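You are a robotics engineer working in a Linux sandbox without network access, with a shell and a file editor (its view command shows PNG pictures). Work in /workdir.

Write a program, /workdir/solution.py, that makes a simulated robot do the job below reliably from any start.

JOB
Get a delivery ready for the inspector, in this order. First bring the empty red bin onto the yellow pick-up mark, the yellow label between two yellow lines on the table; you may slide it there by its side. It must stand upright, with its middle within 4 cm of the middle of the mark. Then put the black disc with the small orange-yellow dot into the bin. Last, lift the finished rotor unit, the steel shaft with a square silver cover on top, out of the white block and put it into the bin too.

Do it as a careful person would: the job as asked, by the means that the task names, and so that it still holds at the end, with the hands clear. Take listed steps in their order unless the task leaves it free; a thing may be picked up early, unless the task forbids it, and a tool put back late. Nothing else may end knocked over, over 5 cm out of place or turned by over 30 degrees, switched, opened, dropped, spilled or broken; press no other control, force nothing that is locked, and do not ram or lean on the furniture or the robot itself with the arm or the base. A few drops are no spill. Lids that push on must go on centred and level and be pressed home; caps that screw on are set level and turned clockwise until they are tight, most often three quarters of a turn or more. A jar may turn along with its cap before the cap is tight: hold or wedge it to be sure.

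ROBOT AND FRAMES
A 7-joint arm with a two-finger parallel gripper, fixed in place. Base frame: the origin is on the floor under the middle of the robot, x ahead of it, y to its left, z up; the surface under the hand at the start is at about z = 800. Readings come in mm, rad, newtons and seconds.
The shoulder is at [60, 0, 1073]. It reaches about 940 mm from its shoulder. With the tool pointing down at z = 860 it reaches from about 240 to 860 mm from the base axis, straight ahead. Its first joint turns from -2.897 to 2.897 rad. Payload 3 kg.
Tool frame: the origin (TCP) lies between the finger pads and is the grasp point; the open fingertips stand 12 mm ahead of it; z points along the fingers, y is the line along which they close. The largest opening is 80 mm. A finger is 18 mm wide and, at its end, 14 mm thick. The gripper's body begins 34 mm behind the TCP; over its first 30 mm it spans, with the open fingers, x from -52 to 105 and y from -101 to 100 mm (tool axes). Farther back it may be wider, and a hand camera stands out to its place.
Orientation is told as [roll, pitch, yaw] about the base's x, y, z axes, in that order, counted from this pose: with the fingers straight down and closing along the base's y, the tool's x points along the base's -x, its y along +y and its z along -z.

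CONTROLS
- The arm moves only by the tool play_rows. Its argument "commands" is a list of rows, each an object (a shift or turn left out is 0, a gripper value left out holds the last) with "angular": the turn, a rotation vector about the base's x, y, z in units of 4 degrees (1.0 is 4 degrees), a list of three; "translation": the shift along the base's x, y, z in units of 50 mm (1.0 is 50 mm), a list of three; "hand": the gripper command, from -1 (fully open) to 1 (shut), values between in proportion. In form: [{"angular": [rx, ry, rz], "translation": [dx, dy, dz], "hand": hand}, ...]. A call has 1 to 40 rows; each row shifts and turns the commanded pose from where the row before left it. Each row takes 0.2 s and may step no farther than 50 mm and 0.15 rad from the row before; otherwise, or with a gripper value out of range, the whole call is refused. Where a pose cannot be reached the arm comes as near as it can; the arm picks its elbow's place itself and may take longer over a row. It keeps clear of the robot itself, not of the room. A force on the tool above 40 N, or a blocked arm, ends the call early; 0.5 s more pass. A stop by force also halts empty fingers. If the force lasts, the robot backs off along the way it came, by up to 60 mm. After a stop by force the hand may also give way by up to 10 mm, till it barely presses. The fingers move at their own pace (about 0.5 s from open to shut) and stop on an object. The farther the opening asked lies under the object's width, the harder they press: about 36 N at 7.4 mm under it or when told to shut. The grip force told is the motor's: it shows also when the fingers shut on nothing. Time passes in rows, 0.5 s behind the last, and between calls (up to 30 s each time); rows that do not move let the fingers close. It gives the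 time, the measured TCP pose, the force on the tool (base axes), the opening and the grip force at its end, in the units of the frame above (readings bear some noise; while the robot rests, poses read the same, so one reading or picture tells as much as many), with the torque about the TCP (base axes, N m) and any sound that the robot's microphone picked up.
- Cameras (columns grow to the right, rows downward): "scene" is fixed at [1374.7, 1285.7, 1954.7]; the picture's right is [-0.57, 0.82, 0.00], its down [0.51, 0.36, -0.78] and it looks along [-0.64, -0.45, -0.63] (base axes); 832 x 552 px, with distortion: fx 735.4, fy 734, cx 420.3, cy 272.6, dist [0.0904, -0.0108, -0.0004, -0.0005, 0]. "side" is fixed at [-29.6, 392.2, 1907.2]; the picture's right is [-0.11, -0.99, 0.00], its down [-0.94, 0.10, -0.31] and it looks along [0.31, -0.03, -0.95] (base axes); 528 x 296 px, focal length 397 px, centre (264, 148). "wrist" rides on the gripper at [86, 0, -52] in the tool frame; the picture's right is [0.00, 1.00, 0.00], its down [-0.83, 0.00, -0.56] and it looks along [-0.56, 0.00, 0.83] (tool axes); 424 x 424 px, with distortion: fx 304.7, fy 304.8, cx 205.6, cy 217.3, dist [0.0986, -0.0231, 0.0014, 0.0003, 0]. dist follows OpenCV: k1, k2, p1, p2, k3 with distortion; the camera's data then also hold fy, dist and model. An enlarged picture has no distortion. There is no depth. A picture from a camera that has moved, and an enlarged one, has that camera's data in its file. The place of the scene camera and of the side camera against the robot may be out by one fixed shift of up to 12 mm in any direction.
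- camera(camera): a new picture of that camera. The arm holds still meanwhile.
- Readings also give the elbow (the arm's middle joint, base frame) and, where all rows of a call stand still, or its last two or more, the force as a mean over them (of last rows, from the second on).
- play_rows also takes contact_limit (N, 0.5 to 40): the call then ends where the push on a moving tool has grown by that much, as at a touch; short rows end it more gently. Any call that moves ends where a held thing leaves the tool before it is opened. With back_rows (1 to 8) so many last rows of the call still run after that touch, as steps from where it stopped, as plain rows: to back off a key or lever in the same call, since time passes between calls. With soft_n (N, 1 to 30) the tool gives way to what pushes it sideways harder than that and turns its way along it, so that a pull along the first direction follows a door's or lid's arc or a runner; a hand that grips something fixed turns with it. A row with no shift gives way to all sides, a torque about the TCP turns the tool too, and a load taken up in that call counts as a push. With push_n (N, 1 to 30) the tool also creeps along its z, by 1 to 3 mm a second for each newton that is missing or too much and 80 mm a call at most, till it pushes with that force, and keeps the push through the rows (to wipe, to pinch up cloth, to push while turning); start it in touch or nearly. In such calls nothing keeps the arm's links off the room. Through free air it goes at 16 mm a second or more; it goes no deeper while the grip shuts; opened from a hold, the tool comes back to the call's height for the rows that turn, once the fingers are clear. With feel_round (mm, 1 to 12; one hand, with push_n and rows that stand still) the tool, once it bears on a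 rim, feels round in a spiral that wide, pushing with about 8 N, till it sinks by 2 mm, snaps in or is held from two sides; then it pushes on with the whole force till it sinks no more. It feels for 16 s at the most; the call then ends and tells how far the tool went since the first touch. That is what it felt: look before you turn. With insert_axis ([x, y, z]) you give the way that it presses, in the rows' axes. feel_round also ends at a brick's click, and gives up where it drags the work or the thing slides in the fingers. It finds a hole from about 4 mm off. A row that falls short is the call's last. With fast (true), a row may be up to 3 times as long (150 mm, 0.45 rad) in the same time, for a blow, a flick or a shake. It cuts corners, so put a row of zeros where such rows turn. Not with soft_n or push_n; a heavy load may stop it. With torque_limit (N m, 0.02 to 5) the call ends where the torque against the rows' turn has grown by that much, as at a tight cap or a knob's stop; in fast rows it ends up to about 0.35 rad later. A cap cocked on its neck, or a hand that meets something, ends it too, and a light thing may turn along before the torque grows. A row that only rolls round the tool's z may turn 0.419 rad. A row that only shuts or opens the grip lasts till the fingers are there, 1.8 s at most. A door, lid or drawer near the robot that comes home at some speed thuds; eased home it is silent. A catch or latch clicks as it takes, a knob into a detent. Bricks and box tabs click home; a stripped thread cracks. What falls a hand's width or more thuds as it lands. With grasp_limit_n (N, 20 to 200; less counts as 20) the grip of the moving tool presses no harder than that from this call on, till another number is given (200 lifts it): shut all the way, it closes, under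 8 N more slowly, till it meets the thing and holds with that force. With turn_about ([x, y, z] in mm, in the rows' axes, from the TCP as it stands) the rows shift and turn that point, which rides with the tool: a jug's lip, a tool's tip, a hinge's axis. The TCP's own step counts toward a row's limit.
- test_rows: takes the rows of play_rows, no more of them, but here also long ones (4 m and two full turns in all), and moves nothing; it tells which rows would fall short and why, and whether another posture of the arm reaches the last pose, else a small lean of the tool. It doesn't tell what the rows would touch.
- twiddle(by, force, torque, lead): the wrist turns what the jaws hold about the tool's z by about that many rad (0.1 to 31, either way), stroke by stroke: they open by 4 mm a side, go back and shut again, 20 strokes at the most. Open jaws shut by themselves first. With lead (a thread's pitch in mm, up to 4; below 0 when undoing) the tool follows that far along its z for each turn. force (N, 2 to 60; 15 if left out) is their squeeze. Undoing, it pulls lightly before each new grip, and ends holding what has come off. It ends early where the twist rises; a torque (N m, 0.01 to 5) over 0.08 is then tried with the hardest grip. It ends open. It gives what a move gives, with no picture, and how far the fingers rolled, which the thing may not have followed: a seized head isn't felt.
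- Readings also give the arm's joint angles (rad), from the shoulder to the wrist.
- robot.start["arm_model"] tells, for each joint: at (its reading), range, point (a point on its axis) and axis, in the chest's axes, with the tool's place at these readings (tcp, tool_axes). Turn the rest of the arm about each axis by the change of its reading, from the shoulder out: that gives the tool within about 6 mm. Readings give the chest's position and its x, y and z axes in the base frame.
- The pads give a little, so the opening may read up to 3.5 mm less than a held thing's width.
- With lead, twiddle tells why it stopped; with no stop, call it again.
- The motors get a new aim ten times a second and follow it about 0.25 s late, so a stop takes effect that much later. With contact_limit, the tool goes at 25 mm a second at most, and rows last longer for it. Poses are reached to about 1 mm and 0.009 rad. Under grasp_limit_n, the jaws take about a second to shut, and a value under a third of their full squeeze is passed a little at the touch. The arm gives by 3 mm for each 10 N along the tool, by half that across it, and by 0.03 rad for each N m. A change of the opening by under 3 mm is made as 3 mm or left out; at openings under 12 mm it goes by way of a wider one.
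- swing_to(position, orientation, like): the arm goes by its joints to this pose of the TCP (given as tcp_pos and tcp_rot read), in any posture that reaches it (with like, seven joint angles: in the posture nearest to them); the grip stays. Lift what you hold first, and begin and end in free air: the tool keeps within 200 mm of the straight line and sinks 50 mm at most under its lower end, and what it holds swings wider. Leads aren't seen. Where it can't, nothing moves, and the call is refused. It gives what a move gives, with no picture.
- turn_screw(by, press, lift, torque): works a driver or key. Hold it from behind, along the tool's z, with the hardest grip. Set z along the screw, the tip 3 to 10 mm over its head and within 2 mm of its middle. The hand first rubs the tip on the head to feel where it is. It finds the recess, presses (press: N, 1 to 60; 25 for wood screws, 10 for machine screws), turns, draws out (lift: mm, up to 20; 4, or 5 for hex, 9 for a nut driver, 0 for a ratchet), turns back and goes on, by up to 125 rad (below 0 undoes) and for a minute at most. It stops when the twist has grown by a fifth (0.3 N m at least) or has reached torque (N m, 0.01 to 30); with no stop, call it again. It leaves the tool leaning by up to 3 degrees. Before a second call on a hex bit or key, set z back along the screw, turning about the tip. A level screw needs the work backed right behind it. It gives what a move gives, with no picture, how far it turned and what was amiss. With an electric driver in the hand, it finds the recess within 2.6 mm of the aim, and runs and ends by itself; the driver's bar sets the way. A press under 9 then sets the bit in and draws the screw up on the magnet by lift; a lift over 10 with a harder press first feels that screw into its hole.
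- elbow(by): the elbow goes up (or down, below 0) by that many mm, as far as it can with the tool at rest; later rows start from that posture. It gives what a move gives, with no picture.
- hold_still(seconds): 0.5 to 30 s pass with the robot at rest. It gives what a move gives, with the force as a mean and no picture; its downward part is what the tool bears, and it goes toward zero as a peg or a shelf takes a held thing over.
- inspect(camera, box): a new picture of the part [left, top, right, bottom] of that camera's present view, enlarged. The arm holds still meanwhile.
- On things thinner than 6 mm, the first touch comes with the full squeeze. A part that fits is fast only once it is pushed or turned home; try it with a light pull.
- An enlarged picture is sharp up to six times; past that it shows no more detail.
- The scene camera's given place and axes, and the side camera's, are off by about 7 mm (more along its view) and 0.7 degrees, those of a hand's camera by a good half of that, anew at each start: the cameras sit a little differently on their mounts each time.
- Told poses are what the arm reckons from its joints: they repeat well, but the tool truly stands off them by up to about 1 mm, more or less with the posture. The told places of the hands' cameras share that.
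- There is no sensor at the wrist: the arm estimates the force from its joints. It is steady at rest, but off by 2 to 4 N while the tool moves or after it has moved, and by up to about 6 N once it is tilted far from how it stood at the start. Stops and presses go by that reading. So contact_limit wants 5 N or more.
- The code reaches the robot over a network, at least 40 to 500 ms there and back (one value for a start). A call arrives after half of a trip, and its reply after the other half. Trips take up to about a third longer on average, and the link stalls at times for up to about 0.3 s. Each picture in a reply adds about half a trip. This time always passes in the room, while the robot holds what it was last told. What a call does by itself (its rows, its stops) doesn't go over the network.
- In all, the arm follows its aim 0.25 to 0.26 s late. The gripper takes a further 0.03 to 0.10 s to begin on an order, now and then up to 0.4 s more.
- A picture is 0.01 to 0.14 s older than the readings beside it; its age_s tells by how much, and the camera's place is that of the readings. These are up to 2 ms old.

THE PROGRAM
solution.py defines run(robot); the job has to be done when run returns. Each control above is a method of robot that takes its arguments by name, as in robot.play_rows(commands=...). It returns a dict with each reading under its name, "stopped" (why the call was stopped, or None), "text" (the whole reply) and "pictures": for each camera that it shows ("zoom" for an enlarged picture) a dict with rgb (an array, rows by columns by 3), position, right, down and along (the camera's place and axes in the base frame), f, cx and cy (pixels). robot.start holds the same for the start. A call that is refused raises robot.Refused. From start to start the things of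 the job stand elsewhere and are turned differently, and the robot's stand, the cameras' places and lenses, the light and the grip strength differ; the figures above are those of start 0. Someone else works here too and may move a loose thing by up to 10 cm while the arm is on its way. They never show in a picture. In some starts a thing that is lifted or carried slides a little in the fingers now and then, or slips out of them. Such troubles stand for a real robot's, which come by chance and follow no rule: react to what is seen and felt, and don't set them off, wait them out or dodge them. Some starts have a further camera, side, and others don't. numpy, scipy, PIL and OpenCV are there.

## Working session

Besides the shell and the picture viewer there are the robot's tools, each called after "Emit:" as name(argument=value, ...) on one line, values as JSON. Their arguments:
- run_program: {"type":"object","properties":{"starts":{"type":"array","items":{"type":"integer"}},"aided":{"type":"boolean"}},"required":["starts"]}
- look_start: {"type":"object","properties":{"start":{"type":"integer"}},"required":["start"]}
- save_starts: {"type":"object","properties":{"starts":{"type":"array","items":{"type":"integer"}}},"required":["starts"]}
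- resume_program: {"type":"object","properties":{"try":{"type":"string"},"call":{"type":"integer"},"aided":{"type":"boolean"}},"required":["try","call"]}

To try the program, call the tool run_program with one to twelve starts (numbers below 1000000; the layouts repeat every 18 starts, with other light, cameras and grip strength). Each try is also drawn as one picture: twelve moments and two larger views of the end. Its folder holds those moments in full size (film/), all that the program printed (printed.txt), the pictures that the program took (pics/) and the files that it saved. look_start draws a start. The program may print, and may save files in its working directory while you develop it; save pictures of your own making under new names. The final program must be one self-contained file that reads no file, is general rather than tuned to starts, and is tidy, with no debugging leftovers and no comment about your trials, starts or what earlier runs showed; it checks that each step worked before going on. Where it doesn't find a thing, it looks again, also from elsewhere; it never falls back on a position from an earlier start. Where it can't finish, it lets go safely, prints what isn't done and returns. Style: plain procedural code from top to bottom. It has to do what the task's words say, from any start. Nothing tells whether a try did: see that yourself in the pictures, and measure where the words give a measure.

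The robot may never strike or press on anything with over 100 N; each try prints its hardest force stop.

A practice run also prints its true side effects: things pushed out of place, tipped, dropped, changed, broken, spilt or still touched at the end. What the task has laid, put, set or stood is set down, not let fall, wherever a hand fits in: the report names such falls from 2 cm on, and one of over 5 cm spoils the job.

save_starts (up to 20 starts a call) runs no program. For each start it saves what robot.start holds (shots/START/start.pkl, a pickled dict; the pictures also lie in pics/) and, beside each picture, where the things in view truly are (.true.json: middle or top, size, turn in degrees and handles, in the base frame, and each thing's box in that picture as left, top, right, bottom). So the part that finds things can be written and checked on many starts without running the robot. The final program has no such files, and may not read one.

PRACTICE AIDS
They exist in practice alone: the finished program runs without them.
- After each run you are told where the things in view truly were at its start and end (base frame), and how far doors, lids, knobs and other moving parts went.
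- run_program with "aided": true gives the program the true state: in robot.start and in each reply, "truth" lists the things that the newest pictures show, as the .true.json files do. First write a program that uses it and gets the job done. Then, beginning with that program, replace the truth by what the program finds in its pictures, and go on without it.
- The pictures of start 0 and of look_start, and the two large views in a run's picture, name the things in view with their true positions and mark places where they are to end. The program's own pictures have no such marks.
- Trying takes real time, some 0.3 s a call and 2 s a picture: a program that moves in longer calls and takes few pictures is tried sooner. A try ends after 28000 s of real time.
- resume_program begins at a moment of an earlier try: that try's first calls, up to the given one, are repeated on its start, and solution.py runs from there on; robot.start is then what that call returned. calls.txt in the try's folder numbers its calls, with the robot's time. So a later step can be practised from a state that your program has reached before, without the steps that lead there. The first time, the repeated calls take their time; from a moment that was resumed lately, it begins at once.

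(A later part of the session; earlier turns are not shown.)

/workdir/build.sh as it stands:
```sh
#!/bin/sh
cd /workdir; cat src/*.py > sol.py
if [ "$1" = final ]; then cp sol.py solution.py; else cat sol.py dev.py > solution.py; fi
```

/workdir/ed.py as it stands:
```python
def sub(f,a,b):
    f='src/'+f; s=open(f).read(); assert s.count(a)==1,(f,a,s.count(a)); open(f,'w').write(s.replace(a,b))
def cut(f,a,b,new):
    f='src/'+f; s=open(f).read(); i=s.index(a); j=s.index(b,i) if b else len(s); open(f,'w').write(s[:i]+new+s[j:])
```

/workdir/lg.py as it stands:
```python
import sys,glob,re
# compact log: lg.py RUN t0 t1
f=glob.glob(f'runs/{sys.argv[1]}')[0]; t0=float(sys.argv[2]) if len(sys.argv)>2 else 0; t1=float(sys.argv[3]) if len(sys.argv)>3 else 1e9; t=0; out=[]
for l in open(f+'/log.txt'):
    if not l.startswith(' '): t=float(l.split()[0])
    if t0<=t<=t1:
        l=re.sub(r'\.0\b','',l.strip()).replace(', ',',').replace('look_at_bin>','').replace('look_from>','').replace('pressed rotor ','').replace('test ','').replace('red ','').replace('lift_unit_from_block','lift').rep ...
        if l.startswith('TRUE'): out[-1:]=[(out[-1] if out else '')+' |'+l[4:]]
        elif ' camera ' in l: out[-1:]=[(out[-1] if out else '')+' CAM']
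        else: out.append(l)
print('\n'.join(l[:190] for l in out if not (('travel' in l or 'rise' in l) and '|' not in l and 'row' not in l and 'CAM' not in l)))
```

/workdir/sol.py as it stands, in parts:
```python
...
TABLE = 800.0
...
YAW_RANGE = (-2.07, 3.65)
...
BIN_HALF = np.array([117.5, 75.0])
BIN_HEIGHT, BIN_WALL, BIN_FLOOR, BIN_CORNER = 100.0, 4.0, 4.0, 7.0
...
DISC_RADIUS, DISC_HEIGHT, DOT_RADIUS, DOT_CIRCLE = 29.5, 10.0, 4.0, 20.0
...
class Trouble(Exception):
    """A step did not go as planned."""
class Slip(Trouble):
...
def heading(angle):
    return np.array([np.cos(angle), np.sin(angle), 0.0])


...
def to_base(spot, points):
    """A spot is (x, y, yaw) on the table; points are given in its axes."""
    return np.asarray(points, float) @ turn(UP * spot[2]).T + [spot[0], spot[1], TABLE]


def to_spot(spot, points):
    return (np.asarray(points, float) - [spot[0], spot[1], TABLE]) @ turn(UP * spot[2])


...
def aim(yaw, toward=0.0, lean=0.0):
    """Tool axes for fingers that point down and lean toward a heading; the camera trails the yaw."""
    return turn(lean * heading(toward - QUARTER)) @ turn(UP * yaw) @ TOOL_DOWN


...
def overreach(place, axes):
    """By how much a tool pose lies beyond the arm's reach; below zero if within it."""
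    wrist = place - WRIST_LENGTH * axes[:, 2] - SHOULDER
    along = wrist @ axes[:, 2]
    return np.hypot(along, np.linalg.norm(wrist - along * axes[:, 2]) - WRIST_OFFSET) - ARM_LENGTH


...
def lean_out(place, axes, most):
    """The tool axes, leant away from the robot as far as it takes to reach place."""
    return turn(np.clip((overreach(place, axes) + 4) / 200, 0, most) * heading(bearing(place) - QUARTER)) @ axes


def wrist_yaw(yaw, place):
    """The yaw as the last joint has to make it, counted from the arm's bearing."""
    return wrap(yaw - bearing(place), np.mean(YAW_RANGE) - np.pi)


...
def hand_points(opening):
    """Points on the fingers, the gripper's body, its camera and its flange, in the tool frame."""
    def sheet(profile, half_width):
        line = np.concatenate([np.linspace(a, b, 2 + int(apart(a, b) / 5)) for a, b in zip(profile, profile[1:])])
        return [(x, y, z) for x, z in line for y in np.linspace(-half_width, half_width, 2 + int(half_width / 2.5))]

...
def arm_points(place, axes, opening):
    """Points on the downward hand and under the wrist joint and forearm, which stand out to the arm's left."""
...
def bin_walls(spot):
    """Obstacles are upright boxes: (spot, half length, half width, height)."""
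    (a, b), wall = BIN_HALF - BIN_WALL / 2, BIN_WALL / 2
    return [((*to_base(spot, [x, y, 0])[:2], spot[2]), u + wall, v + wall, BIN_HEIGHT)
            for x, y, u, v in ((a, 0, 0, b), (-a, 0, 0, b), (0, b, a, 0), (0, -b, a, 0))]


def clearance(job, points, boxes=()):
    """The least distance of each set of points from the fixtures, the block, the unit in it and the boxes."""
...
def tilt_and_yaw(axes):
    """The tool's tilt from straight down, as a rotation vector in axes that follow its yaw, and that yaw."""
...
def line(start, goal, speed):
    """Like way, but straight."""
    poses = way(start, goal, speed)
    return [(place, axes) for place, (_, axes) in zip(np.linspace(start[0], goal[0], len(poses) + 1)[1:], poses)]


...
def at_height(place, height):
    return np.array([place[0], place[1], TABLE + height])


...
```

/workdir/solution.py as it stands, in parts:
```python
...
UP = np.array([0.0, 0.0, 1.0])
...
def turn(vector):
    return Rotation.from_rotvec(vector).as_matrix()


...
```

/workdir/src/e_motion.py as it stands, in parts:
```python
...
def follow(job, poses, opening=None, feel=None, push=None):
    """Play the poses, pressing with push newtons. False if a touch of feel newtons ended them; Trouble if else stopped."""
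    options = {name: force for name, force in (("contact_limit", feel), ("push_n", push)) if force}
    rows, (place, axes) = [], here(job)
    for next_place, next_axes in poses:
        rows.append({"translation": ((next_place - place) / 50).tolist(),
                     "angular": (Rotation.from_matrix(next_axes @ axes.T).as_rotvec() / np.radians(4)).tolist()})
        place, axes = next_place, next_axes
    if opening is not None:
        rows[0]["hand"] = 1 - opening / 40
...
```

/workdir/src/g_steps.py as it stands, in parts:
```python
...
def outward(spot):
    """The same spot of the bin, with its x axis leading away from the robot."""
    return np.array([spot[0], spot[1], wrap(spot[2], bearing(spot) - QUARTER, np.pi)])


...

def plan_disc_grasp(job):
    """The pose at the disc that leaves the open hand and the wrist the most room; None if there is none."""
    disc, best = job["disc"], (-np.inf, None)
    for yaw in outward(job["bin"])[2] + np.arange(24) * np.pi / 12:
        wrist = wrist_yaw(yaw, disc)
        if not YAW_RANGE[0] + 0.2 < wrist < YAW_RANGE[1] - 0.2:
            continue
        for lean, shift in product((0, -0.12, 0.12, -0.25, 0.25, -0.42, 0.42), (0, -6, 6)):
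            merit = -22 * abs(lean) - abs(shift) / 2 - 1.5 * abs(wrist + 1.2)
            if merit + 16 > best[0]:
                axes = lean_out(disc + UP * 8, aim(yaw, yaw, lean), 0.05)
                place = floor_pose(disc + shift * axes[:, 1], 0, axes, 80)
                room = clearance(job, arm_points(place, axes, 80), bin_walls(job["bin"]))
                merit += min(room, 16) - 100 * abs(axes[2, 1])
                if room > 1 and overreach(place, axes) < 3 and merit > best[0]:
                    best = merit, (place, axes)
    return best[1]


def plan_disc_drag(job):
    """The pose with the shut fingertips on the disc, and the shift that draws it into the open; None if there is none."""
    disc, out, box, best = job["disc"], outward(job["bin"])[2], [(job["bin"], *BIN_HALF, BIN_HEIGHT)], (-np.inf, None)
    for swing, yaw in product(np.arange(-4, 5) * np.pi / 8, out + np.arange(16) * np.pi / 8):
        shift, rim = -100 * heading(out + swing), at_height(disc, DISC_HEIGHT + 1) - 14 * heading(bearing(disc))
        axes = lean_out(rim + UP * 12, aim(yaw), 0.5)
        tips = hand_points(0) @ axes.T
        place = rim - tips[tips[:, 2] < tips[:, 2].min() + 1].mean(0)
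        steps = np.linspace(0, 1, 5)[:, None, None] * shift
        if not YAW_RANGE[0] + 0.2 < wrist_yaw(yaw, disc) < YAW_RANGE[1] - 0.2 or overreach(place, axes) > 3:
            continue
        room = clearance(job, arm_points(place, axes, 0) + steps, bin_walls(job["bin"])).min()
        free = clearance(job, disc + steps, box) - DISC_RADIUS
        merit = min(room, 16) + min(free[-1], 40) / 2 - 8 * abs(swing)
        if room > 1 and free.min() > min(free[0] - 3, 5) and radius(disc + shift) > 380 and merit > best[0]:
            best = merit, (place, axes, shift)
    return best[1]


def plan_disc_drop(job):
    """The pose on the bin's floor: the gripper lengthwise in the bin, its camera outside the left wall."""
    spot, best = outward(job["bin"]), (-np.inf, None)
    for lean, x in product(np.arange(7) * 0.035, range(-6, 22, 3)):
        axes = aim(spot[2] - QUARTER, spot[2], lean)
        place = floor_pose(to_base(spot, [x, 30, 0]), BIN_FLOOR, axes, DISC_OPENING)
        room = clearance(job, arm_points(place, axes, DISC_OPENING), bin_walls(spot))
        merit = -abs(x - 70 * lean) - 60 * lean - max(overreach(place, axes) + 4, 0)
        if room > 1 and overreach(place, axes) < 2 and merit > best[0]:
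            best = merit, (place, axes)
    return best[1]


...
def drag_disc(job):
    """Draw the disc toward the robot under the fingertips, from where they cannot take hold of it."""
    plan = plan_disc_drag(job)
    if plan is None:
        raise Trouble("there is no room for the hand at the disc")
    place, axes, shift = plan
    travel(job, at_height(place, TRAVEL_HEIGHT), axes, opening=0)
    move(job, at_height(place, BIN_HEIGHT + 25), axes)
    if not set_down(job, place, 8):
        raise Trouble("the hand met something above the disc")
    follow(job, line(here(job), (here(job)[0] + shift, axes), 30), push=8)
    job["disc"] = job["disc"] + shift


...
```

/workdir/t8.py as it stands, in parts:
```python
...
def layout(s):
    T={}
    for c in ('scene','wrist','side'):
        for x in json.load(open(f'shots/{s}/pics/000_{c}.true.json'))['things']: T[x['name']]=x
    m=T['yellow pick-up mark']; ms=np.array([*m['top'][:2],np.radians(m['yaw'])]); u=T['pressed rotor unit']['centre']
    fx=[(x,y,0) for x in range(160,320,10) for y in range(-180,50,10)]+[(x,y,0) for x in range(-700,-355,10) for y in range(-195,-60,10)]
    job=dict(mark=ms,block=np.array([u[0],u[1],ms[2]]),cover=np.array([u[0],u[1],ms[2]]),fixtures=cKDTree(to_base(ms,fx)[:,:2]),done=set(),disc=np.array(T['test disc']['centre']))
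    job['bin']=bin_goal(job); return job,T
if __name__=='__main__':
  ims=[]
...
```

```bash
cd /workdir && python - <<'E'
from ed import *
cut('g_steps.py','def plan_disc_drag(job):','def plan_disc_drop(job):','''def plan_disc_shift(job):
    """The shift, toward the robot as far as things allow, that takes the disc into the open."""
    def merit(swing):
        path = job["disc"] - np.linspace(0, 100, 6)[:, None, None] * heading(spot[2] + swing)
        free = clearance(job, path, [(spot, *BIN_HALF, BIN_HEIGHT)]) - DISC_RADIUS
        return min(free[-1], 40) + 10 * min(free.min() - min(free[0], 5), 0) - 25 * abs(swing)

    spot = outward(job["bin"])
    return -100 * heading(spot[2] + max(np.arange(-8, 9) * np.pi / 16, key=merit))


def plan_disc_press(job, shift):
    """The pose with the shut fingertips on the disc's front half, with room to make the shift; None if there is none."""
    spot, best = at_height(job["disc"], DISC_HEIGHT + 1) + 0.14 * shift, (-np.inf, None)
    for yaw, lean in product(outward(job["bin"])[2] + np.arange(16) * np.pi / 8, (0, -0.2, 0.2, -0.4, 0.4)):
        axes = aim(yaw, yaw, lean)
        for _ in range(3):
            axes = lean_out(tip_pose(spot, axes), axes, 0.17)
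        place = tip_pose(spot, axes)
        points = arm_points(place, axes, 0) + np.linspace(0, 1, 4)[:, None, None] * shift
        room = min(clearance(job, points, bin_walls(job["bin"])).min(), points[..., 2].min() - TABLE)
        if (YAW_RANGE[0] + 0.1 < wrist_yaw(yaw, place) < YAW_RANGE[1] - 0.1 and overreach(place, axes) < 3
                and room > 1 and room - 10 * abs(lean) > best[0]):
            best = room - 10 * abs(lean), (place, axes)
    return best[1]


''')
sub('g_steps.py','''def plan_disc_grasp(job):
''','''def tip_pose(point, axes):
    """The place of the TCP when the lowest part of the shut fingertips is at point."""
    tips = hand_points(0) @ axes.T
    return point - tips[tips[:, 2] < tips[:, 2].min() + 1].mean(0)


def plan_disc_grasp(job):
''')
sub('g_steps.py','''    plan = plan_disc_drag(job)
    if plan is None:
        raise Trouble("there is no room for the hand at the disc")
    place, axes, shift = plan
''','''    shift = plan_disc_shift(job)
    pose = plan_disc_press(job, shift)
    if pose is None:
        raise Trouble("there is no room for the hand at the disc")
    place, axes = pose
''')
E
./build.sh && cat > t18.py <<'E'
from t8 import *
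from multiprocessing import Pool
def one(s):
    job,T=layout(s); ms=job['mark']; im=np.full((270,330,3),255,np.uint8)
    P=lambda p:tuple(int(v) for v in (to_spot(ms,at_height(p,0))[:2]*[1,-1]+[480,200])/2.2)
    box=lambda sp,a,b,c:cv2.polylines(im,[np.array([P(q) for q in to_base(sp,[(a,b,0),(-a,b,0),(-a,-b,0),(a,-b,0)])])],True,c,1)
    box(job['bin'],*BIN_HALF,(255,0,0)); box(job['block'],55,55,(0,0,0))
    for q in job['fixtures'].data[::3]: cv2.circle(im,P(q),1,(0,150,150),-1)
    for x in (-440,-380,-320,-270,-220,-175,-138,-108,-50,10,60,110):
        for y in range(-330,171,50):
            p=to_base(ms,[x,y,6]); j=dict(job,disc=p)
            if clearance(j,p[None],[(job['bin'],*BIN_HALF,100)])<29: continue
            if plan_disc_grasp(j) is not None: cv2.circle(im,P(p),4,(0,170,0),-1); continue
            sh=plan_disc_shift(j); q=plan_disc_press(j,sh)
            if q is None: cv2.circle(im,P(p),4,(255,0,0),-1); continue
            cv2.circle(im,P(p),4,(0,0,255),-1); cv2.line(im,P(p),P(p+sh*.4),(0,0,255),1)
    cv2.putText(im,str(s),(2,12),0,0.5,(0,0,0),1); return im
if __name__=='__main__':
    job,T=layout(0); job['bin']=np.array([541,610,np.radians(46)]); job['disc']=np.array([476,739,806.5])
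    t=time.time(); shift=plan_disc_shift(job); place,axes=plan_disc_press(job,shift); print(time.time()-t)
    print(place.round(),shift.round(),np.degrees(tilt_and_yaw(axes)[0]).round(),np.degrees(tilt_and_yaw(axes)[1]).round(),overreach(place,axes), clearance(job,arm_points(place,axes,0),bin_walls(job['bin'])))
    with Pool(2) as p: sheet(p.map(one,(0,11,13,14)),4)
E
time python t18.py
```

```text
0.6472358703613281
[466. 744. 827.] [-82. -57.  -0.] [16.  4.  0.] -44.0 -3.595435179344804 14.317265272113257
real	2m47.980s
user	5m17.611s
sys	0m3.854s
```

View /workdir/v/a.png

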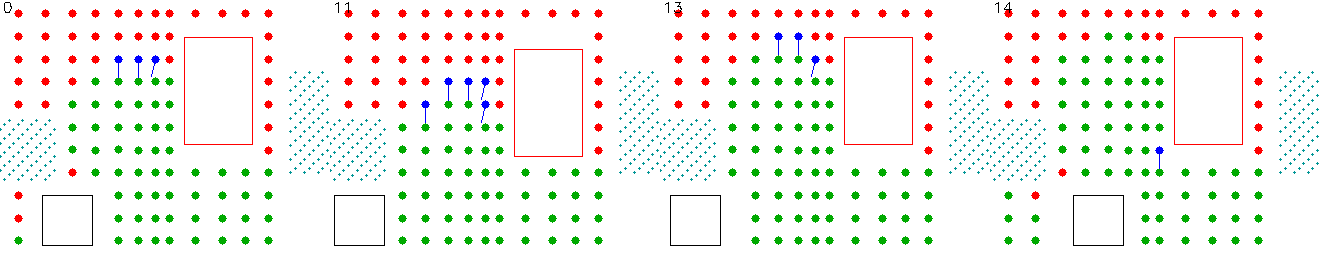

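Emit:
resume_program(try="037_start108", call=52, aided=true)

```text
start 108: the program ran to its end; ended at 299 s after 77 calls; force stops 0; side effects: none; picture: runs/038_start108/film.png
truly, at the start (base frame, mm): red bin middle [327.0, 630.0, 850.0], turned -42.0 degrees; yellow pick-up mark top [546.0, 603.0, 800.0], turned -45.0 degrees; test disc middle [211.0, 284.0, 806.0], turned 129.0 degrees; pressed rotor unit middle [110.0, 635.0, 886.0], turned -45.0 degrees; arbor press ram middle [643.0, 361.0, 1123.0], slid to 0.0 (shut 0.0, open 39.0); arbor press lever middle [680.0, 333.0, 1228.0], turned to -0.0 degrees (shut 0.0, open 90.0); bench scale middle [427.0, 224.0, 809.0], turned -45.0 degrees; bench scale tare button middle [405.0, 124.0, 819.0], slid to -0.0 (shut 0.0, open 2.0); gauge probe middle [668.0, -31.0, 955.0], slid to -0.0 (shut 0.0, open 60.0); gauge measure button middle [575.0, -16.0, 842.0], slid to -0.0 (shut 0.0, open 4.0)
truly, at the end (base frame, mm): red bin middle [541.0, 610.0, 850.0], turned -44.0 degrees; yellow pick-up mark top [546.0, 603.0, 800.0], turned -45.0 degrees; test disc middle [524.0, 632.0, 810.0], turned 76.0 degrees; pressed rotor unit middle [544.0, 595.0, 831.0], turned -155.0 degrees; arbor press ram middle [643.0, 361.0, 1123.0], slid to 0.0 (shut 0.0, open 39.0); arbor press lever middle [680.0, 333.0, 1228.0], turned to -0.0 degrees (shut 0.0, open 90.0); back cover of the pressed unit middle [587.0, 639.0, 846.0], turned to 7.9 degrees (shut 0.0, open 360.0)
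truly, parts that move: arbor press ram slides from 0 (shut) to 39 (open) mm: 0 at the start, 0 to 0 on the way, 0 at the end; arbor press lever turns from 0 (shut) to 90 (open) degrees: -0 at the start, -0 to -0 on the way, -0 at the end; bench scale tare button slides from 0 (shut) to 2 (open) mm: -0 at the start, -0 to -0 on the way, -0 at the end; gauge probe slides from 0 (shut) to 60 (open) mm: -0 at the start, -0 to -0 on the way, -0 at the end; gauge measure button slides from 0 (shut) to 4 (open) mm: -0 at the start, -0 to -0 on the way, -0 at the end; back cover of the pressed unit turns from 0 (shut) to 360 (open) degrees: 0 at the start, 0 to 7.9 on the way, 7.9 at the end; red emergency stop slides from 0 (shut) to 8 (open) mm: 0 at the start, 0 to 0 on the way, 0 at the end; press power switch turns from 0 (shut) to 90 (open) degrees: 90 at the start, 90 to 90 on the way, 90 at the end
Trouble: the disc lay where the fingers could not take hold of it.
Done: the bin is on the mark, with the disc and the unit in it.
```

```bash
cd /workdir; python lg.py 038_start108 | grep -A9 -m1 "drag_disc" | sed 's/; the commanded[^|]*//' | cut -c1-150
```

```text
154.3 drag_disc 3 p[464,747,925] F[0.1,-0.7,0.3] g0/18 q-0.1
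158.8 drag_disc>set_down>feel_to 19 p[464,747,834] F[-1.2,-0.3,1.2] g0/19 q-0.1
160.9 drag_disc>set_down>feel_to 6 p[465,747,825] F[-0.8,-0.1,3.5] g0/19 q-0.1 | disc [476,739,806] 91 0
165.1 drag_disc 17 p[387,693,825] F[3.3,2.1,12.8] g0/18 q-0.1 | disc [398,685,806] 91 0
167.7 let_go>rise 9 p[384,690,917] F[0.3,-0.4,1.3] g0/19 q-0.1 | disc [398,684,806] 91 0
173.2 Lbin>travel 16 p[463,513,1177] F[-0.6,0.5,1] g80/0 q0.1 CAM CAM
179.2 Ldisc>travel 19 p[336,666,1059] F[-1.7,-1.2,1.1] g80/0 q0.3 CAM
190 pick_disc 4 p[397,686,870] F[-0.6,-0.1,1.9] g80/0 q-0
193.2 pick_disc>feel_to 12 p[395,686,814] F[-0.4,0,1.8] g80/0 q-0
194.9 pick_disc>grasp 1 p[395,686,814] F[-1.1,-0.7,2.1] g59.4/32 q-0
```

```bash
cd /workdir && python - <<'E'
from ed import *
sub('e_motion.py','''    """Play the poses, pressing with push newtons. False if a touch of feel newtons ended them; Trouble if else stopped."""''','''    """Play the poses, pressing down with push newtons. False if a touch of feel newtons ended them; Trouble at other stops."""''')
sub('g_steps.py','''    spot, best = at_height(job["disc"], DISC_HEIGHT + 1) + 0.14 * shift, (-np.inf, None)
''','''    point, best = at_height(job["disc"], DISC_HEIGHT + 1) + 14 * shift / np.linalg.norm(shift), (-np.inf, None)
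''')
sub('g_steps.py','''            axes = lean_out(tip_pose(spot, axes), axes, 0.17)
        place = tip_pose(spot, axes)
''','''            axes = lean_out(tip_pose(point, axes), axes, 0.17)
        place = tip_pose(point, axes)
''')
sub('g_steps.py','''    def merit(swing):
        path''','''    spot = outward(job["bin"])

    def merit(swing):
        path''')
sub('g_steps.py','''    spot = outward(job["bin"])
    return -100 * heading''','''    return -100 * heading''')
E
./build.sh final && sed -n '/^def plan_disc_shift/,/^def plan_disc_drop/p' solution.py && python - <<'E'
from t8 import *
job,T=layout(0); job['bin']=np.array([541,610,np.radians(46)]); job['disc']=np.array([476,739,806.5])
shift=plan_disc_shift(job); print(shift.round(), plan_disc_press(job,shift)[0].round())
import ast,re
s=open('/workdir/solution.py').read(); t=ast.parse(s); names=[]
for n in t.body:
    if isinstance(n,(ast.FunctionDef,ast.ClassDef)): names.append(n.name)
    elif isinstance(n,ast.Assign): names+=[x.id for x in ast.walk(n.targets[0]) if isinstance(x,ast.Name)]
print([n for n in names if len(re.findall(r'\b'+n+r'\b',s))<2], max(len(l) for l in s.splitlines()), len(s.splitlines()))
E
rm -rf src_bak7; cp -r src src_bak7; cp solution.py final_039.py
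```

```text
def plan_disc_shift(job):
    """The shift, toward the robot as far as things allow, that takes the disc into the open."""
    spot = outward(job["bin"])

    def merit(swing):
        path = job["disc"] - np.linspace(0, 100, 6)[:, None, None] * heading(spot[2] + swing)
        free = clearance(job, path, [(spot, *BIN_HALF, BIN_HEIGHT)]) - DISC_RADIUS
        return min(free[-1], 40) + 10 * min(free.min() - min(free[0], 5), 0) - 25 * abs(swing)

    return -100 * heading(spot[2] + max(np.arange(-8, 9) * np.pi / 16, key=merit))


def plan_disc_press(job, shift):
    """The pose with the shut fingertips on the disc's front half, with room to make the shift; None if there is none."""
    point, best = at_height(job["disc"], DISC_HEIGHT + 1) + 14 * shift / np.linalg.norm(shift), (-np.inf, None)
    for yaw, lean in product(outward(job["bin"])[2] + np.arange(16) * np.pi / 8, (0, -0.2, 0.2, -0.4, 0.4)):
        axes = aim(yaw, yaw, lean)
        for _ in range(3):
            axes = lean_out(tip_pose(point, axes), axes, 0.17)
        place = tip_pose(point, axes)
        points = arm_points(place, axes, 0) + np.linspace(0, 1, 4)[:, None, None] * shift
        room = min(clearance(job, points, bin_walls(job["bin"])).min(), points[..., 2].min() - TABLE)
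        if (YAW_RANGE[0] + 0.1 < wrist_yaw(yaw, place) < YAW_RANGE[1] - 0.1 and overreach(place, axes) < 3
                and room > 1 and room - 10 * abs(lean) > best[0]):
            best = room - 10 * abs(lean), (place, axes)
    return best[1]


def plan_disc_drop(job):
[-82. -57.  -0.] [466. 744. 827.]
[] 127 1260
```

```bash
cd /workdir && python - <<'E'
from ed import *
cut('g_steps.py','def plan_disc_shift(job):','def plan_disc_press(job, shift):','''def plan_disc_shift(job):
    """The shift that takes the disc into the open: toward the robot, but no nearer the table's edge than the block is."""
    spot = outward(job["bin"])
    front = min(to_spot(job["mark"], at_height(thing, 0))[1] for thing in (job["disc"], job["block"]))

    def merit(swing):
        path = job["disc"] - np.linspace(0, 100, 6)[:, None, None] * heading(spot[2] + swing)
        free = clearance(job, path, [(spot, *BIN_HALF, BIN_HEIGHT)]) - DISC_RADIUS
        trespass = max(min(free[0], 5) - free.min(), front - to_spot(job["mark"], path[-1, 0])[1], 0)
        return min(free[-1], 40) - 10 * trespass - 25 * abs(swing)

    return -100 * heading(spot[2] + max(np.arange(-8, 9) * np.pi / 16, key=merit))


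''')
E
./build.sh final && python - <<'E'
from t8 import *
job,T=layout(0); job['bin']=np.array([541,610,np.radians(46)]); job['disc']=np.array([476,739,806.5])
shift=plan_disc_shift(job); print(shift.round(), plan_disc_press(job,shift)[0].round(), to_spot(job['mark'],at_height(job['block'],0)).round())
for p in ((-440,-280),(-440,-230),(-320,-180),(-230,-290),(-330,-380),(110,-50),(-138,70)):
    job['disc']=to_base(job['mark'],[*p,6]); s=plan_disc_shift(job); print(p,(s@turn(UP*job['mark'][2])).round(),plan_disc_press(job,s) is not None)
E
rm -rf src_bak7; cp -r src src_bak7; cp solution.py final_039.py
```

```text
[-82. -57.  -0.] [466. 744. 827.] [-331. -286.    0.]
(-440, -280) [-100.   -2.    0.] False
(-440, -230) [-92. -40.   0.] False
(-320, -180) [100.   2.   0.] False
(-230, -290) [100.   2.   0.] True
(-330, -380) [100.   2.   0.] True
(110, -50) [   2. -100.    0.] False
(-138, 70) [-18. -98.   0.] True
```

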